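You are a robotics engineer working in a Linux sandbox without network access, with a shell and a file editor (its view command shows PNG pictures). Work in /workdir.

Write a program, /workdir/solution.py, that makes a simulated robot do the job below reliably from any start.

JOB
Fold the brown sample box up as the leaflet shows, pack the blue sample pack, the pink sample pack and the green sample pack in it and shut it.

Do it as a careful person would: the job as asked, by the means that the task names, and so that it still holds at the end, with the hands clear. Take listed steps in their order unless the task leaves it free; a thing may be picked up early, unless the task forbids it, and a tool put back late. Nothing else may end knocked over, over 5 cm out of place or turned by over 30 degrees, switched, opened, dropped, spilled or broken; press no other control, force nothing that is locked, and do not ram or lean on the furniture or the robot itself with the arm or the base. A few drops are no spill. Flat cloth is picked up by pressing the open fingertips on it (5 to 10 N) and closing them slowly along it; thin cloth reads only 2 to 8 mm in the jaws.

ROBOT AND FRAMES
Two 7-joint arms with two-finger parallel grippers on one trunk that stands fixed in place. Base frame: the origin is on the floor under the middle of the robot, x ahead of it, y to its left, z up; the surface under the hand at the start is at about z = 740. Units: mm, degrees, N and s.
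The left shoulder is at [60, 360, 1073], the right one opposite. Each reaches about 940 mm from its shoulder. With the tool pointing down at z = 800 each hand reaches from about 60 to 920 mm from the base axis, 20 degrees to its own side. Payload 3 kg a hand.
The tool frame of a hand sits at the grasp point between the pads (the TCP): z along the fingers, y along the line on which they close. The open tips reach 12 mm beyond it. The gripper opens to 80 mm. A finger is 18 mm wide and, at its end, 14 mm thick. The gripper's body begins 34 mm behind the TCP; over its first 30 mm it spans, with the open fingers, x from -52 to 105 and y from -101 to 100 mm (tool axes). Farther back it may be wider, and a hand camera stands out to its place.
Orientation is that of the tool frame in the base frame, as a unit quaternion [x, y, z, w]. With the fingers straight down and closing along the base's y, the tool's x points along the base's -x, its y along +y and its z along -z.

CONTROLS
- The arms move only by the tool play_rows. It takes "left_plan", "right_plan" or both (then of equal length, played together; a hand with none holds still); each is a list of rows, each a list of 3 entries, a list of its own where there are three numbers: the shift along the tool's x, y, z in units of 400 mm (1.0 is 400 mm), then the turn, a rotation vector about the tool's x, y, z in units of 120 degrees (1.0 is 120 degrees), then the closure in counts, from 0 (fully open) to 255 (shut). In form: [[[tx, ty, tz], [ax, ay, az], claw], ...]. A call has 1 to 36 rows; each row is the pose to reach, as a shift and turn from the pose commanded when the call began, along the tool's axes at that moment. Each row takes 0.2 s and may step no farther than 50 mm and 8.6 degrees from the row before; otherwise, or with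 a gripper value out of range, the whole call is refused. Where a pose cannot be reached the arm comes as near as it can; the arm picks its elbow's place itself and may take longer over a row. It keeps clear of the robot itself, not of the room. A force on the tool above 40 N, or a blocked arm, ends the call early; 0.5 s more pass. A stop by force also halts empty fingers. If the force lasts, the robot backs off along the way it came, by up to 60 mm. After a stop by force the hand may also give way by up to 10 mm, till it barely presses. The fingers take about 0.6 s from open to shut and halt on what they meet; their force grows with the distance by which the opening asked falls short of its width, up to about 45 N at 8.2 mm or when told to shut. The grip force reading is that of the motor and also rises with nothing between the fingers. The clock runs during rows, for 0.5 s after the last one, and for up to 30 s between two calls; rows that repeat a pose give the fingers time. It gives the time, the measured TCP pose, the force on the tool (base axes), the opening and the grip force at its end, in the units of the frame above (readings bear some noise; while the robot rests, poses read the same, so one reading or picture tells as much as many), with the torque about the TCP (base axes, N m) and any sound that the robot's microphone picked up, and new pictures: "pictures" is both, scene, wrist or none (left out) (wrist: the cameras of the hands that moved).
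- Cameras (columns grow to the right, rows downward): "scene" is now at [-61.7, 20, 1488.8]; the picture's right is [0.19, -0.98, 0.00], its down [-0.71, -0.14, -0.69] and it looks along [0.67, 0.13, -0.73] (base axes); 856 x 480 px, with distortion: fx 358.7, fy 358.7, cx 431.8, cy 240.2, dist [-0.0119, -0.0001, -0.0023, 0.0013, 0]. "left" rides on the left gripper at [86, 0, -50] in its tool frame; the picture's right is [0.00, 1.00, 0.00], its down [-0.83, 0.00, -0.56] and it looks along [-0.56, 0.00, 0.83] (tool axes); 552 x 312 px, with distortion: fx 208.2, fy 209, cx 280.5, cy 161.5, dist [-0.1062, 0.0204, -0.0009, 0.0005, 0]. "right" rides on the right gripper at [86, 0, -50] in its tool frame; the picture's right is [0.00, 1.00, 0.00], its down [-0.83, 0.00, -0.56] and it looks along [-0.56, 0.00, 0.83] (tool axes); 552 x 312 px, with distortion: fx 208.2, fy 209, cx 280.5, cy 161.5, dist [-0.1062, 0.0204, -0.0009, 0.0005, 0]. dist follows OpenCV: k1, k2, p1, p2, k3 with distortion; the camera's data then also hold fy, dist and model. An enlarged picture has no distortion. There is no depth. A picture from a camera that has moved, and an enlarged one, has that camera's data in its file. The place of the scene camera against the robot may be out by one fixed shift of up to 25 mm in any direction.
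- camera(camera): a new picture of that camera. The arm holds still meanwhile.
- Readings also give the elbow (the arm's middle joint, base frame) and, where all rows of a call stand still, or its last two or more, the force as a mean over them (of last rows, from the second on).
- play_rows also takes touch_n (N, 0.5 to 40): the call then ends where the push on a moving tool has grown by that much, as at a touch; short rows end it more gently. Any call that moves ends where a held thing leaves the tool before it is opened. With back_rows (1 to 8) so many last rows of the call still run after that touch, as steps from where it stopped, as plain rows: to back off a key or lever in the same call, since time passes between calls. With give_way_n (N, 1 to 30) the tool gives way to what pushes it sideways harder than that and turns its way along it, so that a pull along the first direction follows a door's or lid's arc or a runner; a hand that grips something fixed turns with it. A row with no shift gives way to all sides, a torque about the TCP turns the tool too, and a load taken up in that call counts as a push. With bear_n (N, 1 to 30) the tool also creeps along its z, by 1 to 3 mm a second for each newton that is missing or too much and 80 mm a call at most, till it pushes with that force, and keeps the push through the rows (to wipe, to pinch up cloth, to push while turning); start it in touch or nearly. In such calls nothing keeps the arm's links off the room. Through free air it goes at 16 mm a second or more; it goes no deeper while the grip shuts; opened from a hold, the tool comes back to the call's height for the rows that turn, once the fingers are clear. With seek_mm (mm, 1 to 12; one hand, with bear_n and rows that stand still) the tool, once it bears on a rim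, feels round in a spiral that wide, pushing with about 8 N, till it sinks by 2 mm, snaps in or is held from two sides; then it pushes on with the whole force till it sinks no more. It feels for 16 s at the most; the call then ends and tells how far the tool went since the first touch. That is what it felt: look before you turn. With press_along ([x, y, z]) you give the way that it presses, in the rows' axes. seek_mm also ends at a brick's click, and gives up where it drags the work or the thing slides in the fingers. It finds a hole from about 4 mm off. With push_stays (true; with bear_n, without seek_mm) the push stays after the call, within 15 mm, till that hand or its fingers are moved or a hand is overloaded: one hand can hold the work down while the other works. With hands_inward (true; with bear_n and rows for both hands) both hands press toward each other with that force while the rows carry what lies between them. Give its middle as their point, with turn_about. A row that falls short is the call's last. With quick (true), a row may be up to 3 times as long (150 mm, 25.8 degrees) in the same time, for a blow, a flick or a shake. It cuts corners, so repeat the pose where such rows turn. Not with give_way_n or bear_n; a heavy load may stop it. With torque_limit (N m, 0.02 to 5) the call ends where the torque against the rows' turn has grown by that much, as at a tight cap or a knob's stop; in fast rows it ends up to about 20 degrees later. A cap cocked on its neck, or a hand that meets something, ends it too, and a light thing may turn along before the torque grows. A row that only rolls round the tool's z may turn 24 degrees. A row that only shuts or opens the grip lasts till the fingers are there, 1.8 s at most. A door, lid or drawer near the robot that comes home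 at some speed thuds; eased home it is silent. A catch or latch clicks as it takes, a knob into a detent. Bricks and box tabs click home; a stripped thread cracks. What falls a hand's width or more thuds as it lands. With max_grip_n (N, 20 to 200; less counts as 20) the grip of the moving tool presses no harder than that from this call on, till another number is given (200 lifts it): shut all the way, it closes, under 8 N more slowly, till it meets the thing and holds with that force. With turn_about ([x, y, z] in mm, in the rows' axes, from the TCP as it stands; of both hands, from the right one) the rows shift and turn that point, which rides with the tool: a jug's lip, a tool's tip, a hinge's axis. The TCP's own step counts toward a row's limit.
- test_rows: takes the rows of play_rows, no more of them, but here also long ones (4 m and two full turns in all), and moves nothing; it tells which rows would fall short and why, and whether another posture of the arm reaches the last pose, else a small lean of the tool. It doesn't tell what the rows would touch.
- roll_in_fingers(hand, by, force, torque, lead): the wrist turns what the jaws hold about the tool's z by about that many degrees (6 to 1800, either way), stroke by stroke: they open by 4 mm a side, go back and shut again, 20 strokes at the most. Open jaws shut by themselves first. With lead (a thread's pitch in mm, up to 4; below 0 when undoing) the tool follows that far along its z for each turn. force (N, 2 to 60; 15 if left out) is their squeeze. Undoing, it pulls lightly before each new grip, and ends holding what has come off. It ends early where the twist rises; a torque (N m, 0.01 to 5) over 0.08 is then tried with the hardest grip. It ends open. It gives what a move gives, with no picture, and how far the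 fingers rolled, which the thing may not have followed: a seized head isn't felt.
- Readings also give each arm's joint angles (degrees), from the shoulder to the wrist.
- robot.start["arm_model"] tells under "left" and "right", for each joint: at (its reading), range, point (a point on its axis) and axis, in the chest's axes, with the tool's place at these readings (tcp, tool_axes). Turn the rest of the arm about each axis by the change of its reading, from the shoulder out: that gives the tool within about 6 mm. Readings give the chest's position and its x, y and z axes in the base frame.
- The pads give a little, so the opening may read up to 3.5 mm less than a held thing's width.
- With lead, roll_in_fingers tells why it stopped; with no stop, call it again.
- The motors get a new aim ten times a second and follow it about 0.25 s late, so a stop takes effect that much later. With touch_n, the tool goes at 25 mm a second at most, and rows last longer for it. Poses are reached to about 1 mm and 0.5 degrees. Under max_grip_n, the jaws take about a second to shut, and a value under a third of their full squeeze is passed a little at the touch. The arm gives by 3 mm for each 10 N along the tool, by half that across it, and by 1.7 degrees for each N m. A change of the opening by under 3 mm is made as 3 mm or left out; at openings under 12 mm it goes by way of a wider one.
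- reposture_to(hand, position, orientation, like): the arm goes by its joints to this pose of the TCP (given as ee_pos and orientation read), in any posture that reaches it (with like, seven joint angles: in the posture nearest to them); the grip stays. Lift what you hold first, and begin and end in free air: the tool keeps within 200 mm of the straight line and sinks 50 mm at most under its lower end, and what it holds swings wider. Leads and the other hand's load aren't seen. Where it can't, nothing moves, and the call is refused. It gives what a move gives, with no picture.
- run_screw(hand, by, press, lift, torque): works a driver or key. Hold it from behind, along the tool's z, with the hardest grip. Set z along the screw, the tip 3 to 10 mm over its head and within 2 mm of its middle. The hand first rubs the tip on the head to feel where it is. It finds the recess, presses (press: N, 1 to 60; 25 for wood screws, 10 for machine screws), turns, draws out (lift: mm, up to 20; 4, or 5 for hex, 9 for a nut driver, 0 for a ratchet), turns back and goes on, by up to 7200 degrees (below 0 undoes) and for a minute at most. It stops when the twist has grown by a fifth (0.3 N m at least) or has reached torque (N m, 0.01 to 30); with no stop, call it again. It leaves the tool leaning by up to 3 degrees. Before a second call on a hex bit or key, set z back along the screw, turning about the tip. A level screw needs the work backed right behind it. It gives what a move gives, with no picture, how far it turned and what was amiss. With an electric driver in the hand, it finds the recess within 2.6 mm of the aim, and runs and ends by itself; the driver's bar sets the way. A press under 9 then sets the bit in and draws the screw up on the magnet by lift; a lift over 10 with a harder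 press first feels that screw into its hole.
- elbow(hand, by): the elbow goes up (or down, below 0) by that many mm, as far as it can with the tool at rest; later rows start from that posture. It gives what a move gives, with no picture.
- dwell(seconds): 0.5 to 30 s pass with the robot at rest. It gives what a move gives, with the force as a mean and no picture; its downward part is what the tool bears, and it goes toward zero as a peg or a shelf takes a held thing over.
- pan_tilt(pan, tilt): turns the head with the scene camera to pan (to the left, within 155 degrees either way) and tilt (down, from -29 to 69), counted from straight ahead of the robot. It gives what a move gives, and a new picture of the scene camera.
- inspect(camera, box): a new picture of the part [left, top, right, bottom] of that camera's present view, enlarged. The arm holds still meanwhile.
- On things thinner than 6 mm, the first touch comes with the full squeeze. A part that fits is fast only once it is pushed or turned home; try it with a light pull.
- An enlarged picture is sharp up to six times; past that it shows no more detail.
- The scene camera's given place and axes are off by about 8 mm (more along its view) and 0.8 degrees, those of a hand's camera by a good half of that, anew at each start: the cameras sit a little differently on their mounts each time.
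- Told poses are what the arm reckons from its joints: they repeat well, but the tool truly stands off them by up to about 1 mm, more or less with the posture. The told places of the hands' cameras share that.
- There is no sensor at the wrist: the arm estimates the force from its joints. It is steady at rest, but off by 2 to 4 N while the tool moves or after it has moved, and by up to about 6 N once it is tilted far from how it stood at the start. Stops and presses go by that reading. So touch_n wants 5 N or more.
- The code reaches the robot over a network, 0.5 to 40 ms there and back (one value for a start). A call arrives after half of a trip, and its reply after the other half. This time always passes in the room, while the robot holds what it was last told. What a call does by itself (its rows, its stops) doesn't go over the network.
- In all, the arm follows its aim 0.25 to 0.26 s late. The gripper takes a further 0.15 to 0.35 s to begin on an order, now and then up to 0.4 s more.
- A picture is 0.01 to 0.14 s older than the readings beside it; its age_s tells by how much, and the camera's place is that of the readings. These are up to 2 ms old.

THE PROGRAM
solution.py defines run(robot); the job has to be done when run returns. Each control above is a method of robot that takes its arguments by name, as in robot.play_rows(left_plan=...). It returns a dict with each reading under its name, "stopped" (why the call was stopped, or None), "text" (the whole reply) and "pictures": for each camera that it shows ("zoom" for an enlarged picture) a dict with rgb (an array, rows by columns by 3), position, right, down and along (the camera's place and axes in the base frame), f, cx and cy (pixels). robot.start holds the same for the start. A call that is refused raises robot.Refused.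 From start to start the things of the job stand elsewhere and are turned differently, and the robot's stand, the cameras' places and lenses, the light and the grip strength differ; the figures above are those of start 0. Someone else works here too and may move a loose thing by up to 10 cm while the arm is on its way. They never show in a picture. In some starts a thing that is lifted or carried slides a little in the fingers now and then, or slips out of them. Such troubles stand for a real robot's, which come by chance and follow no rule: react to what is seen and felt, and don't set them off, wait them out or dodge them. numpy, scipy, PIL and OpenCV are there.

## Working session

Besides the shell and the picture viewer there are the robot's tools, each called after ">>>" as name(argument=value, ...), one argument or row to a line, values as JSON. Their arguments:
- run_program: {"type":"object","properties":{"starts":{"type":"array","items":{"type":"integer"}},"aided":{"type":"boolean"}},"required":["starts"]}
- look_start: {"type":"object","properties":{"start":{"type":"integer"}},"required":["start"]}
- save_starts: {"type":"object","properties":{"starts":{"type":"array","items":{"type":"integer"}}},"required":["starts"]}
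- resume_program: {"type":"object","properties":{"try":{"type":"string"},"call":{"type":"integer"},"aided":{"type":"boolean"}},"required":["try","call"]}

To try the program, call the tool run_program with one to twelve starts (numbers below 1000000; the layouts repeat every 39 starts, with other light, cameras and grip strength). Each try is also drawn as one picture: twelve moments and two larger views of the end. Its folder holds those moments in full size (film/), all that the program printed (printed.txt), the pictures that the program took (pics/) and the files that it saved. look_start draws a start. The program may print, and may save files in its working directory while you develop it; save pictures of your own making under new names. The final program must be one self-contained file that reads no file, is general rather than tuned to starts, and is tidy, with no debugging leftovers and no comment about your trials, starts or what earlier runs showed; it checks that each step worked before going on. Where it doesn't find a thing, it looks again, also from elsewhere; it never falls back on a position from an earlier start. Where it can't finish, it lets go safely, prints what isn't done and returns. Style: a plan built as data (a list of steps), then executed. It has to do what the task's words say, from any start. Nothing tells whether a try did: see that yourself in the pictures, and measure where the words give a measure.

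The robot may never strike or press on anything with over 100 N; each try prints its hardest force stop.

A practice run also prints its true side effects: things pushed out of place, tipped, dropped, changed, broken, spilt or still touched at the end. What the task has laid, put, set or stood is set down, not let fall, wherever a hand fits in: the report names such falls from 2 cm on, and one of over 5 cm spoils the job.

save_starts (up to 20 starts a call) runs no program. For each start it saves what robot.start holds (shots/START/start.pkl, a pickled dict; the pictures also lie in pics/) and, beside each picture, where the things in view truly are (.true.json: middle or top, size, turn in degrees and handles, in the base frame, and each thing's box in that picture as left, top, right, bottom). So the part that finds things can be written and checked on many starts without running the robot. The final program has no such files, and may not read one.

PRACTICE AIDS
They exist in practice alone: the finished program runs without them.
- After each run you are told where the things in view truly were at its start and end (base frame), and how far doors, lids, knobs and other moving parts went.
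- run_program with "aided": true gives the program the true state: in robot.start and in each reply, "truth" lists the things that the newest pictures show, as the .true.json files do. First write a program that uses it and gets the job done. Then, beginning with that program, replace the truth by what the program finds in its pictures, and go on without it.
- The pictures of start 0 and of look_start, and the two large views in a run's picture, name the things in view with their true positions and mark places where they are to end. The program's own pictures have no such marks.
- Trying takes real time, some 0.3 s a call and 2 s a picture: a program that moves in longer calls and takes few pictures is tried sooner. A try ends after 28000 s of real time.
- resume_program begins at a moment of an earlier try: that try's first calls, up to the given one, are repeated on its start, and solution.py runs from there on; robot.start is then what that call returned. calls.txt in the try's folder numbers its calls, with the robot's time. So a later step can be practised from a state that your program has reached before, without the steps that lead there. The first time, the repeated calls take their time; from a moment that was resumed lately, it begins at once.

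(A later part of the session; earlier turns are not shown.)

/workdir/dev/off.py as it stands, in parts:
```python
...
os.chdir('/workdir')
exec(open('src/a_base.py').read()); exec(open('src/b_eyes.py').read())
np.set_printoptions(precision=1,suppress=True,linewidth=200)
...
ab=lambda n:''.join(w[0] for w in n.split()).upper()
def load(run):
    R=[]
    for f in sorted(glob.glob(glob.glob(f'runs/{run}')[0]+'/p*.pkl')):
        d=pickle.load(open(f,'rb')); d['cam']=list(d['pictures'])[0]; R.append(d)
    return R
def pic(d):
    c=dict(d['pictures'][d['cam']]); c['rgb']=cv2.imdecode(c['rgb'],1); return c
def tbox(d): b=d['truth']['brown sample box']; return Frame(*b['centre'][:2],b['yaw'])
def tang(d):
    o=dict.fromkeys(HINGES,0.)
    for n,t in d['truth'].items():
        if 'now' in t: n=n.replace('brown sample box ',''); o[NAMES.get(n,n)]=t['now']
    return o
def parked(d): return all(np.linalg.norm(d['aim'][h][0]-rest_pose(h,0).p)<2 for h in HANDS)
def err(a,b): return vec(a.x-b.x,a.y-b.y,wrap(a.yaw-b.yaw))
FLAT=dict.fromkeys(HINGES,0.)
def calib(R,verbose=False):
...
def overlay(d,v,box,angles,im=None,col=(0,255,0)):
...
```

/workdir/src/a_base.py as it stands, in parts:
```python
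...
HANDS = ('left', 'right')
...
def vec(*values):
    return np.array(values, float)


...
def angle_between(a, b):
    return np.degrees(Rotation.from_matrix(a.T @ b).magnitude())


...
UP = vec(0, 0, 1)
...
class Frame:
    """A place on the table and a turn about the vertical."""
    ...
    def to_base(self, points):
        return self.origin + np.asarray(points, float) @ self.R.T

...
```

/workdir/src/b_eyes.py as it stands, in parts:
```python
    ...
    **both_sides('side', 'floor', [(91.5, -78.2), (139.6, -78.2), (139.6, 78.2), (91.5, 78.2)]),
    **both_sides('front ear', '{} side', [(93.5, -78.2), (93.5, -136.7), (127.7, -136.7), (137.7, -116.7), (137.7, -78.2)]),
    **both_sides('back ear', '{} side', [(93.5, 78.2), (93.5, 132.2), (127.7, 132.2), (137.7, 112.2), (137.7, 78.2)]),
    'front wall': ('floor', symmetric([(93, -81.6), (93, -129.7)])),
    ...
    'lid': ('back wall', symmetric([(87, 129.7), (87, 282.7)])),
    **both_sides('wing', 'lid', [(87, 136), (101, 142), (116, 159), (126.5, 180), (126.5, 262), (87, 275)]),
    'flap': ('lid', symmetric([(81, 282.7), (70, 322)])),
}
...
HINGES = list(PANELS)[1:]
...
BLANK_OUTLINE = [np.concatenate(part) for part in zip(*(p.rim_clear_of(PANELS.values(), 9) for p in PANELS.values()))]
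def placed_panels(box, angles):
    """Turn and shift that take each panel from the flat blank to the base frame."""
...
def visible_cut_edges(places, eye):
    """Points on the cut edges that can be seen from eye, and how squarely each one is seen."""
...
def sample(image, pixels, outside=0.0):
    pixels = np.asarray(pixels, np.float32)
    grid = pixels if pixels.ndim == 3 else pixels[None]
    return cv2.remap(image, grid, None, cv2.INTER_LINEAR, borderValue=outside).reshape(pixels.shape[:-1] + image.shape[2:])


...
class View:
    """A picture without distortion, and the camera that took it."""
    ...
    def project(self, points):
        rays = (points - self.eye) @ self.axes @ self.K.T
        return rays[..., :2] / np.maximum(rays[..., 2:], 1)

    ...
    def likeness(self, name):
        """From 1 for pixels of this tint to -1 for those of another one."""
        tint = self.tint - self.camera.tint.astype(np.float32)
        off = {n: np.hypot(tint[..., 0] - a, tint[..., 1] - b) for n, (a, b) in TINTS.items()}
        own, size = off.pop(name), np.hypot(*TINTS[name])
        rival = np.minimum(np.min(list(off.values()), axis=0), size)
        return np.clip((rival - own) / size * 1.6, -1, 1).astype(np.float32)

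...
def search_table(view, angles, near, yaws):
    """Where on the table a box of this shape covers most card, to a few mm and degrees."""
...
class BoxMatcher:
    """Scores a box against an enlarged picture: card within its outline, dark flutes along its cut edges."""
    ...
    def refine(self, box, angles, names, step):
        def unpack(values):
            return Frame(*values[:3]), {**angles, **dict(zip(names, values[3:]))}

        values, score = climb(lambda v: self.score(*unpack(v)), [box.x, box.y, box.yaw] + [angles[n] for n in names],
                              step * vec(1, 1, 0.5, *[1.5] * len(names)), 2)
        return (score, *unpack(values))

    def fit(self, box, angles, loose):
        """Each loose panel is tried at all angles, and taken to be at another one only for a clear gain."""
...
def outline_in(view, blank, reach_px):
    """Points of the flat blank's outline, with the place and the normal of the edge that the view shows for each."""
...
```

View /workdir/m.png

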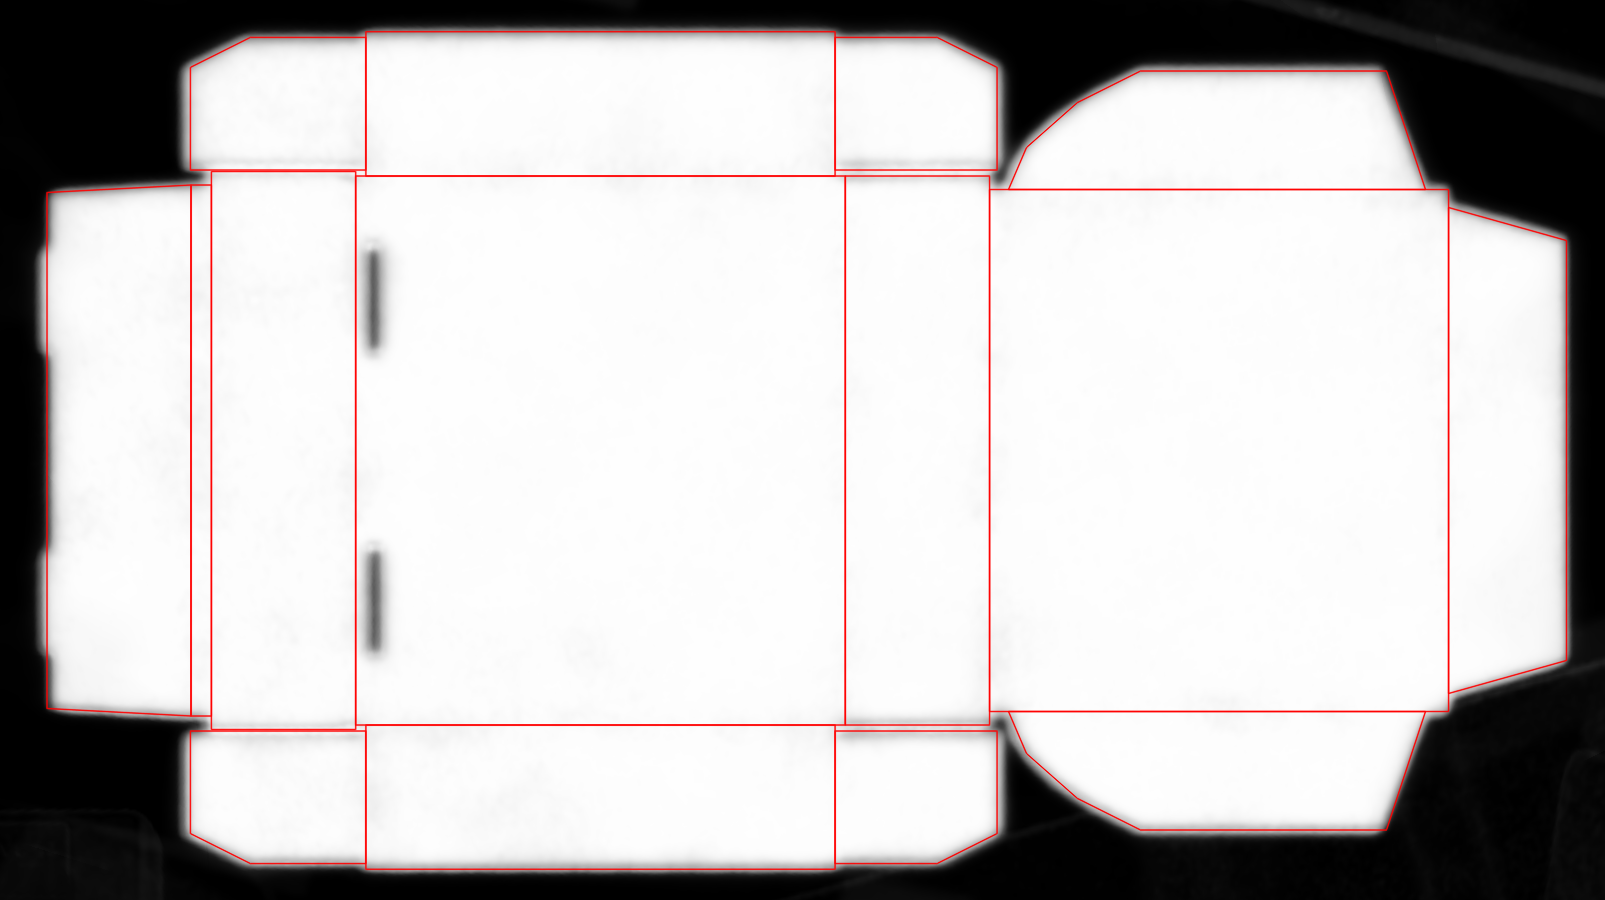

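```bash
cd /workdir; python3 - <<'E'
p='src/b_eyes.py'; s=open(p).read()
s=s.replace("[(93.5, -78.2), (93.5, -136.7), (127.7, -136.7), (137.7, -116.7), (137.7, -78.2)]","[(95, -78.2), (95, -139), (127.7, -139), (137.7, -119), (137.7, -78.2)]")
s=s.replace("[(93.5, 78.2), (93.5, 132.2), (127.7, 132.2), (137.7, 112.2), (137.7, 78.2)]","[(95, 78.2), (95, 134), (127.7, 134), (137.7, 114), (137.7, 78.2)]")
s=s.replace("[(87, 136), (101, 142), (116, 159), (126.5, 180), (126.5, 262), (87, 275)]","[(87, 133.5), (101, 141), (116, 158), (127, 180), (127, 262), (87, 276)]").replace("[(81, 282.7), (70, 322)]","[(83, 282.7), (70.5, 322)]")
open(p,'w').write(s)
E
cat > dev/v3.py <<'E'
exec(open('/workdir/dev/off.py').read())
acc={}
for run in ('069_start0','069_start8','069_start20','069_start24'):
    R=load(run); cams,b,views=calib(R); print(err(b,tbox(R[5])))
    for v in views:
        p,e,n=outline_in(v,b,4); pr=v.project(b.to_base(p))
        for q,off in zip(p,((e-pr)*n).sum(1)):
            i=np.argmin(np.linalg.norm(BLANK_OUTLINE[0][:,:2]-q[:2],axis=1)); o=BLANK_OUTLINE[1][i]
            sc=(v.project(b.to_base(q+o))-v.project(b.to_base(q))); 
            k=(round(abs(o[0]),2),round(o[1],2),round(BLANK_OUTLINE[0][i]@o,1)); acc.setdefault(k,[]).append(off/np.linalg.norm(sc))
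for k,v in sorted(acc.items()): print(k,len(v),round(np.mean(v),2),round(np.std(v),2))
E
python3 dev/v3.py | sed 's/np.float64//g'
cat > dev/v4.py <<'E'
exec(open('/workdir/dev/off.py').read())
run=sys.argv[1]; R=load(run); cams,b,views=calib(R)
ang=dict(FLAT); ims=[]; last=None
for i,d in enumerate(R):
    if d['cam']!='zoom' or not parked(d) or d['step']=='start': continue
    t0=time.time(); T=tang(d); v=View(pic(d),cams['scene']); wide=View(pic(R[i-1]),cams['scene']); M=BoxMatcher(v)
    shapes=[ang]
    if 'inner wall' in d['step']: shapes.append({**ang,'front wall':90,'wall top':87,'inner wall':93,'near side':89,'far side':89,'near front ear':90,'far front ear':90})
    if 'shut' in d['step']: shapes.append({**ang,'back wall':88,'lid':93,'flap':85})
    fits=[]
    for s in shapes:
        y0=tbox(d).yaw if 'square' in d['step'] else b.yaw
        _,bb=search_table(wide,s,b,y0+np.arange(-30,31,3.))
        fits.append(M.fit(bb,s,HINGES))
    sc,b,ang=max(fits,key=lambda f:f[0])
    print(d['n'],d['step'][:22].ljust(22),err(b,tbox(d)),' '.join(f"{ab(n)}{T[n]:.0f}:{ang[n]-T[n]:+.0f}" for n in HINGES if abs(ang[n]-T[n])>2.5),f"{time.time()-t0:.1f}s",round(sc-M.refine(tbox(d),T,[],1)[0]))
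    ims.append(overlay(d,v,b,ang))
pickle.dump(ims,open(f'/tmp/{run}.pkl','wb'))
E
(OMP_NUM_THREADS=1 python3 dev/v4.py 069_start0 > /tmp/a.txt 2>&1 & OMP_NUM_THREADS=1 python3 dev/v4.py 069_start8 > /tmp/b.txt 2>&1; wait); cat /tmp/a.txt /tmp/b.txt
```

```text
[ 1.2 -2.1 -0.4]
[0.3 0.6 0.4]
[ 0.4 -0.3  0.6]
[0.6 0.4 0.4]
((0.0), (-1.0), (78.2)) 13 1.25 0.73
((0.0), (-1.0), (129.7)) 22 3.3 1.55
((0.0), (-1.0), (139.0)) 581 -0.45 0.95
((0.0), (-1.0), (184.5)) 1370 0.02 1.54
((0.0), (1.0), (78.2)) 12 0.44 0.7
((0.0), (1.0), (134.0)) 453 -0.4 0.66
((0.0), (1.0), (282.7)) 84 0.26 1.69
((0.0), (1.0), (322.0)) 1063 0.29 0.75
((0.33), (0.94), (289.2)) 719 -0.51 0.94
((0.47), (-0.88), (-76.6)) 8 -0.37 0.58
((0.75), (-0.66), (-17.6)) 417 0.25 0.55
((0.89), (-0.45), (33.1)) 479 0.12 0.56
((0.89), (-0.45), (176.4)) 384 -0.17 0.66
((0.89), (0.45), (174.1)) 431 -0.17 0.66
((0.95), (0.3), (164.8)) 630 -0.23 0.63
((1.0), (-0.05), (95.5)) 724 -0.12 0.69
((1.0), (0.0), (87.0)) 119 0.76 1.28
((1.0), (0.0), (127.0)) 1513 0.16 0.7
((1.0), (0.0), (137.7)) 1404 0.17 0.57
((1.0), (0.0), (139.6)) 3024 0.08 0.55
41 clear the packs off th [ 1.2 -2.  -0.4]  1.2s 205
57 fold the near side up  [ 2.  -1.5 -0.4] F0:+3 1.3s 291
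68 lay the blank square   [ 1.5 -1.5 -0.4]  1.2s 235
84 fold the far side up   [ 2.5 -1.2  0. ]  1.4s 242
108 fold the front ears in [ 1.8 -1.8 -0.6]  1.3s 66
131 fold the back ears in  [ 1.8 -2.2 -0.2]  1.3s 427
144 lift the front wall    [ 2.2 -2.  -0.2]  1.2s 398
168 roll the inner wall ov [ 1.8 -2.   0.1] NFE90:+8 FFE90:-4 WT88:+10 3.0s 455
183 press the back ears in [ 0.8 -1.2  0.1] NFE90:+7 WT88:+10 1.3s 358
201 fold the near wing up  [ 1.2 -2.5  0.4] FFE90:-3 FBE87:+14 WT88:+11 1.2s 582
217 fold the far wing up   [ 0.8 -1.5 -0.1] NFE90:-5 FFE90:-4 FBE87:+12 WT88:+11 1.4s 592
233 fold the flap up       [ 1.  -2.  -0.1] NFE90:-5 FFE90:-4 FBE87:+13 WT87:+11 1.3s 934
251 raise the back wall    [ -4.  -18.5  21.9] FS89:-9 NFE90:-29 FFE90:-3 NBE89:-3 FBE87:+5 FW89:+19 WT85:+23 BW38:-28 L0:+7 NW88:-44 FW87:+18 F54:+44 1.8s -16680
269 pack the blue pack     [ -0.5 -17.5  19.2] NS89:+3 FS89:-6 NFE90:-39 NBE89:-91 FBE87:+8 FW89:+25 WT85:+28 BW38:-25 L0:+7 NW88:-44 FW87:+20 F54:+48 1.8s -14615
293 pack the pink pack     [  4.  -15.8  17. ] NFE90:-45 NBE89:-91 FBE87:+9 FW89:+23 WT85:+26 BW38:-25 L0:+10 NW88:-46 FW87:+20 F54:+44 1.6s -13432
302 make room for the gree [  2.2 -16.   16.6] NS89:+5 FS89:+3 NFE90:-44 FFE90:-18 NBE89:-91 FBE87:+10 FW89:+23 WT85:+27 IW94:+3 BW37:-24 L-0:+12 NW88:-44 FW87:+20 F54:+45 1.6s -12954
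329 pack the green pack    [  2.2 -17.2  16.6] NS89:+5 FS89:+3 NFE90:-43 FFE90:-18 NBE89:-90 FBE87:+11 FW89:+23 WT85:+27 BW37:-24 L-0:+12 NW88:-44 FW87:+20 F54:+45 1.3s -12600
339 leave room for the win [  2.2 -17.2  16.6] NS89:+4 NFE90:-43 FFE90:-17 NBE89:-90 FBE87:+10 FW89:+24 WT85:+27 BW37:-24 L-0:+12 NW88:-44 FW87:+19 F54:+43 1.3s -12715
358 shut the lid           [ 3.5 -2.  -1.1] NS90:-35 FS90:+3 NFE90:+11 FFE90:+4 NBE90:-7 FBE89:+8 WT85:+11 L95:-3 NW88:-79 FW88:+19 2.4s 307
83 clear the packs off th [0.5 0.2 0.4]  1.3s 40
93 bring the blank within [-0.5  0.5  0.8]  1.3s 80
112 fold the near side up  [ 0.5  0.  -0.2]  1.3s 2
131 fold the near side up  [0.  0.8 0. ]  1.3s 238
148 fold the near side up  [0.2 0.5 0.4]  1.3s 245
159 lay the blank square   [-1.5  0.2  0. ]  1.2s 284
174 fold the far side up   [ 0.8  0.8 -0.1] FFE-1:+3 NBE-1:+3 FW0:-5 F-0:+5 1.3s -492
198 fold the front ears in [0.5 0.2 0.5] FW1:-5 WT-0:+5 F0:+3 1.4s -136
221 fold the back ears in  [-0.5  0.5  0.1] FW-0:-3 WT-0:+4 F0:+3 1.3s 79
234 lift the front wall    [-0.8  0.2  0.1] FW21:-4 WT0:+4 F0:+3 1.2s 122
259 roll the inner wall ov [-0.5  0.8  0.1] NFE90:-5 WT88:+7 3.0s 253
273 press the back ears in [-1.2  0.2  0.1] NFE90:-5 FFE90:-5 WT88:+7 F0:+3 1.2s 276
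290 fold the near wing up  [-0.8  0.8  0.5] NFE90:-5 FFE90:-5 WT88:+10 NW88:+3 F0:+3 1.3s 424
307 fold the far wing up   [-0.5  0.8  0.4] NFE90:-4 FFE90:-5 WT88:+10 F0:+3 1.2s 335
320 fold the flap up       [-1.   0.8  0.2] NFE90:-5 FFE90:-5 WT88:+11 F0:+3 1.3s 372
337 fold the flap up       [-0.5  1.5  0.2] NFE90:-4 FFE90:-4 WT88:+10 F54:-4 1.4s 918
348 set the tray well on t [-0.8  1.   0.4] FFE90:-4 WT88:+11 F53:-3 1.4s 786
366 raise the back wall    [ -3.2 -15.2  17.5] NS89:+4 NFE90:-39 NBE89:-16 FBE88:+9 FW89:+4 WT85:+25 BW38:-21 L0:+8 NW88:-42 FW88:+20 F54:+44 1.9s -13806
379 pack the blue pack     [ -1.5 -11.5  12.6] NS89:+4 NFE90:-30 NBE89:-24 FBE88:+11 FW89:+4 WT85:+22 BW38:-19 L0:+12 NW88:-39 FW88:+15 F54:+34 1.7s -11739
397 pack the blue pack     [-0.5 -7.5  8. ] NS89:+4 FS89:+3 NFE90:-21 NBE89:-31 FBE88:+13 FW89:+3 WT85:+22 BW38:-15 L0:+12 NW88:-36 FW88:+7 F54:+21 1.9s -8845
415 pack the pink pack     [ 1.  -0.8  4. ] NS89:+6 FS89:+4 NFE90:-10 NBE89:-43 FBE88:+8 FW89:+5 WT85:+18 BW38:-15 L0:+14 NW88:-35 F54:+7 1.6s -5106
424 make room for the gree [1.5 1.8 1.5] NS89:-3 FS89:+3 NFE90:+12 NBE89:-45 FBE88:+8 WT85:+15 BW38:-11 L-0:+12 NW88:+4 FW88:-3 1.9s -1505
442 pack the green pack    [1.  2.  1.2] NFE90:+12 FBE88:+10 WT85:+15 BW38:-9 L-0:+10 NW88:+5 FW88:-3 F54:-3 1.5s 71
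452 leave room for the win [1.2 1.8 1.2] FS89:+3 NFE90:+6 FBE88:+10 WT85:+15 BW38:-9 L-0:+10 NW88:+4 FW88:-3 1.4s 187
472 shut the lid           [-1.   1.2  0. ] NFE90:+9 FFE90:+5 NBE90:-5 FBE90:+20 WT85:+13 L95:+3 NW88:+4 FW88:-3 2.4s 1461
```

```bash
cd /workdir; cat > dev/v5.py <<'E'
exec(open('/workdir/dev/off.py').read())
np.set_printoptions(precision=2)
for run in ('069_start0','069_start8','069_start20','069_start24'):
    R=load(run); cams,b,views=calib(R); print(run,err(b,tbox(R[5])))
    S=[d for d in R if d['step']=='start']; ds=[S[-1]]+[d for d in S if d['cam'] in HANDS]
    for v,d in zip(views,ds):
        p,e,n=outline_in(v,b,4)
        f=lambda x:((v.project(Frame(*x[:3]).to_base(p+UP*x[3]))-e)*n).sum(1)
        r=least_squares(f,[b.x,b.y,b.yaw,0],loss='soft_l1',f_scale=.5); h=d['cam']
        ex=''
        if h in HANDS:
            a=d['aim'][h]; Rm=Rotation.from_quat(d['read'][h+'_orientation']).as_matrix(); ex=f"{vec(*d['read'][h+'_ee_pos'])-a[0]} {angle_between(Rm,a[1]):.2f} age {d['pictures'][h]['age_s']}"
        print('  ',h,r.x-vec(b.x,b.y,b.yaw,0),np.std(r.fun).round(2),ex)
E
python3 dev/v5.py; python3 - <<'E'
import pickle,cv2,numpy as np
a=pickle.load(open('/tmp/069_start0.pkl','rb'))
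ims=[cv2.resize(a[i][80:420,150:700],None,fx=1.5,fy=1.5) for i in (6,8,11,-1)]
cv2.imwrite('/workdir/m.png',np.vstack([np.hstack(ims[:2]),np.hstack(ims[2:])]))
E
```

```text
069_start0 [ 1.21 -2.09 -0.36]
   zoom [-0.02  0.02  0.01  0.03] 0.73 
   right [-0.39 -0.35  0.1  -0.32] 0.51 [-0.33 -0.05 -0.2 ] 0.26 age 0.026
   right [ 0.35  0.14 -0.11 -0.15] 0.37 [-0.22 -0.13  0.  ] 0.21 age 0.05
   right [-0.25 -0.39 -0.03  0.3 ] 0.47 [-0.14 -0.23 -0.3 ] 0.17 age 0.02
   left [ 0.05  0.61 -0.   -0.09] 0.33 [-0.08 -0.38  0.2 ] 0.26 age 0.024
   left [ 0.2   0.11 -0.02  0.2 ] 0.45 [ 0.12 -0.31 -0.2 ] 0.26 age 0.035
069_start8 [0.34 0.58 0.38]
   zoom [-0.06  0.05 -0.    0.07] 0.68 
   right [ 0.25 -0.31 -0.01  0.32] 0.38 [-0.25  0.24 -0.2 ] 0.23 age 0.025
   right [-0.04  0.26 -0.01 -0.13] 0.38 [-0.55 -0.04 -0.2 ] 0.26 age 0.041
   right [-0.07 -0.19  0.02  0.17] 0.46 [-0.36  0.06 -0.2 ] 0.33 age 0.025
   left [ 0.11 -0.1   0.02  0.26] 0.48 [ 0.1 -0.   0.1] 0.24 age 0.029
   left [-0.14 -0.07 -0.01 -0.15] 0.45 [-0.67 -0.53  0.3 ] 0.17 age 0.046
069_start20 [ 0.42 -0.32  0.59]
   zoom [-0.05  0.02  0.    0.05] 0.61 
   right [-0.38  0.58 -0.09 -0.62] 0.26 [ 0.3   0.75 -0.1 ] 0.23 age 0.03
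   right [0.14 0.04 0.01 0.08] 0.5 [-0.4   0.57  0.1 ] 0.18 age 0.025
   right [-0.27 -0.    0.05  0.49] 0.38 [-0.42 -0.14  0.  ] 0.12 age 0.029
   left [0.16 0.39 0.01 0.06] 0.4 [-1.12 -1.12  0.3 ] 0.18 age 0.027
   left [ 0.09 -0.51  0.01  0.11] 0.39 [-0.56 -0.35 -0.1 ] 0.16 age 0.045
069_start24 [0.65 0.4  0.45]
   zoom [-0.03  0.02 -0.    0.03] 0.52 
   right [ 0.24  0.18 -0.04 -0.28] 0.38 [-0.17 -0.03  0.1 ] 0.20 age 0.045
   right [ 0.   -0.05 -0.05 -0.07] 0.39 [-0.16  0.09  0.5 ] 0.14 age 0.017
   right [-0.04  0.21  0.12  0.37] 0.58 [0.32 0.48 0.1 ] 0.22 age 0.033
   left [ 0.15 -1.02 -0.02  0.23] 0.37 [-0.02 -0.36  0.2 ] 0.33 age 0.045
   left [-0.1   0.24  0.01 -0.33] 0.41 [-0.32  0.31 -0.5 ] 0.27 age 0.025
```

View /workdir/m.png

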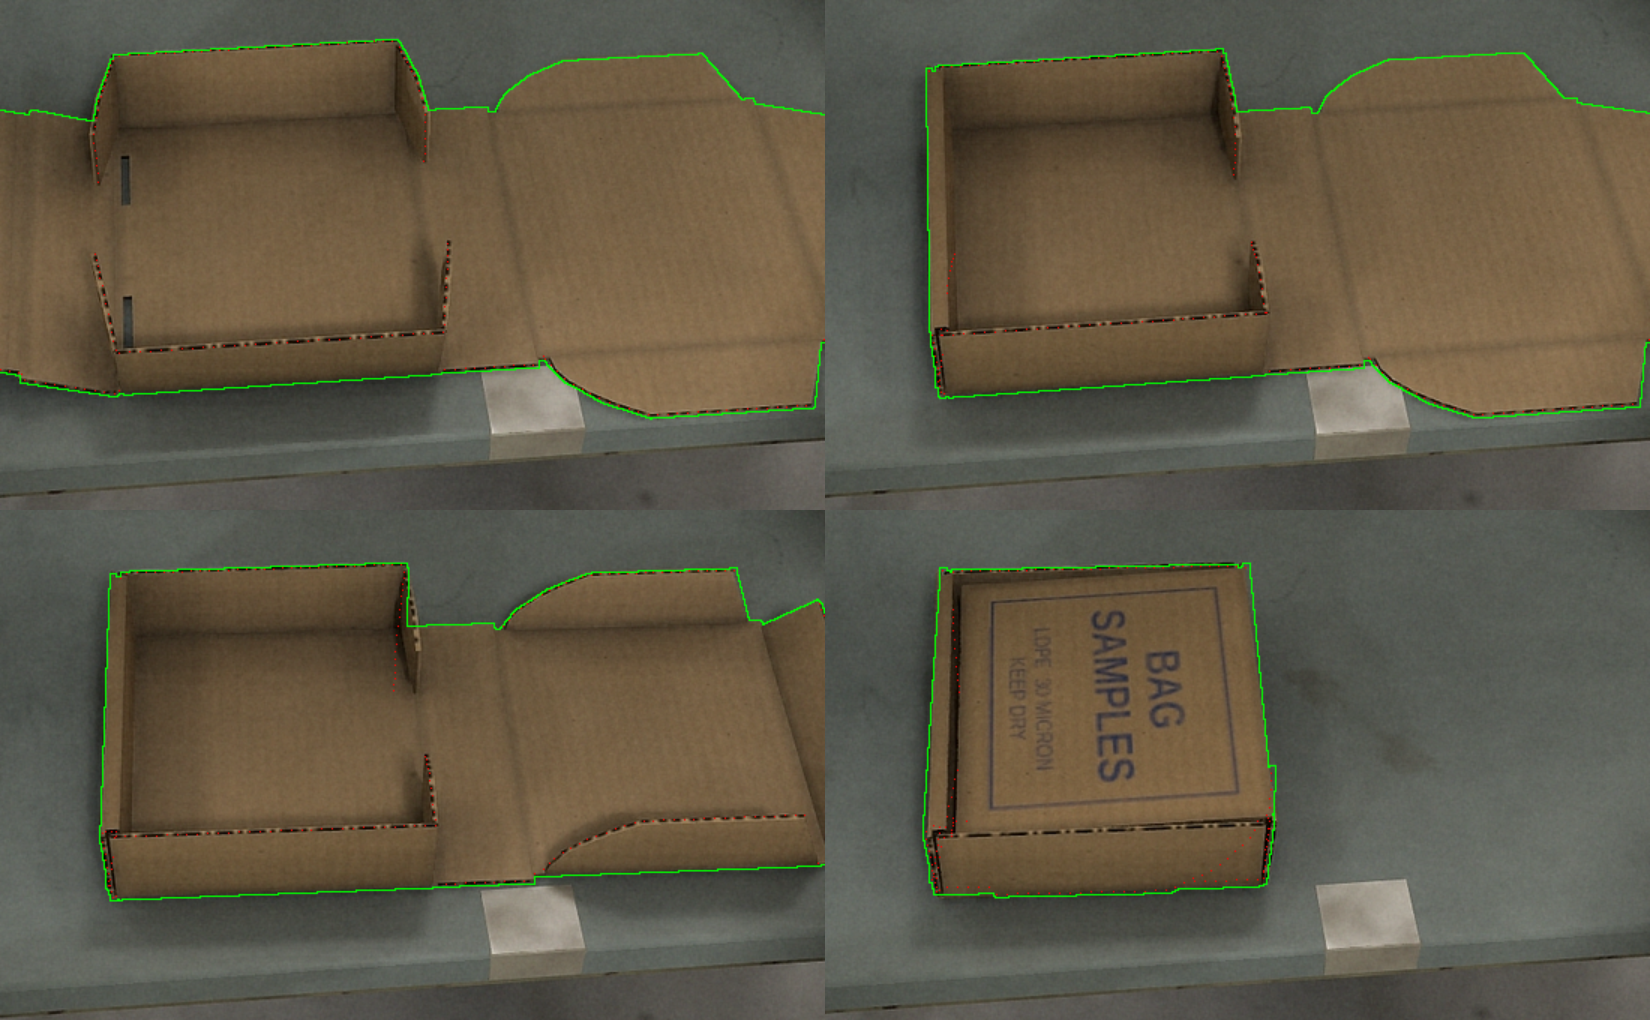

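```bash
cd /workdir; cat > dev/v6.py <<'E'
exec(open('/workdir/dev/off.py').read())
ims=[]
for run,n in (('069_start0',233),('069_start8',452),('069_start24',239),('069_start20',233)):
    R=load(run); cams,b,views=calib(R); d=[d for d in R if d['n']==n][0]; v=View(pic(d),cams['scene'])
    L=v.light; xx,yy,xy=[cv2.Sobel(L,cv2.CV_32F,a,b,ksize=3) for a,b in ((2,0),(0,2),(1,1))]
    h=cv2.GaussianBlur(np.sqrt(np.abs(xx*yy-xy*xy)),(0,0),1.3); card=v.likeness('card')
    base=np.median(h[card>.5]); p,f=visible_cut_edges(placed_panels(tbox(d),tang(d)),v.eye)
    print(base,np.percentile(sample(h,v.project(p[f>.3])),[10,30,50,70,90])*100,np.percentile(h[card>.5],[90,99])*100)
    c=np.s_[80:400,170:720]
    ims.append(np.hstack([pic(d)['rgb'][c][...,::-1],cv2.cvtColor(np.clip(h[c]*700,0,255).astype('u1'),8),cv2.cvtColor(((card[c]+1)*127).astype('u1'),8)]))
cv2.imwrite('m.png',np.vstack(ims))
E
python3 dev/v6.py
```

```text
0.036217693 [ 6.7 25.4 33.8 41.  50.1] [ 8.8 46.4]
0.022381183 [ 9.3 18.7 27.1 36.  52. ] [ 8.4 45.9]
0.016541839 [11.1 17.1 22.  29.6 44.9] [ 5.1 34. ]
0.018473413 [13.  18.7 22.7 27.4 34.7] [ 4.4 28.1]
```

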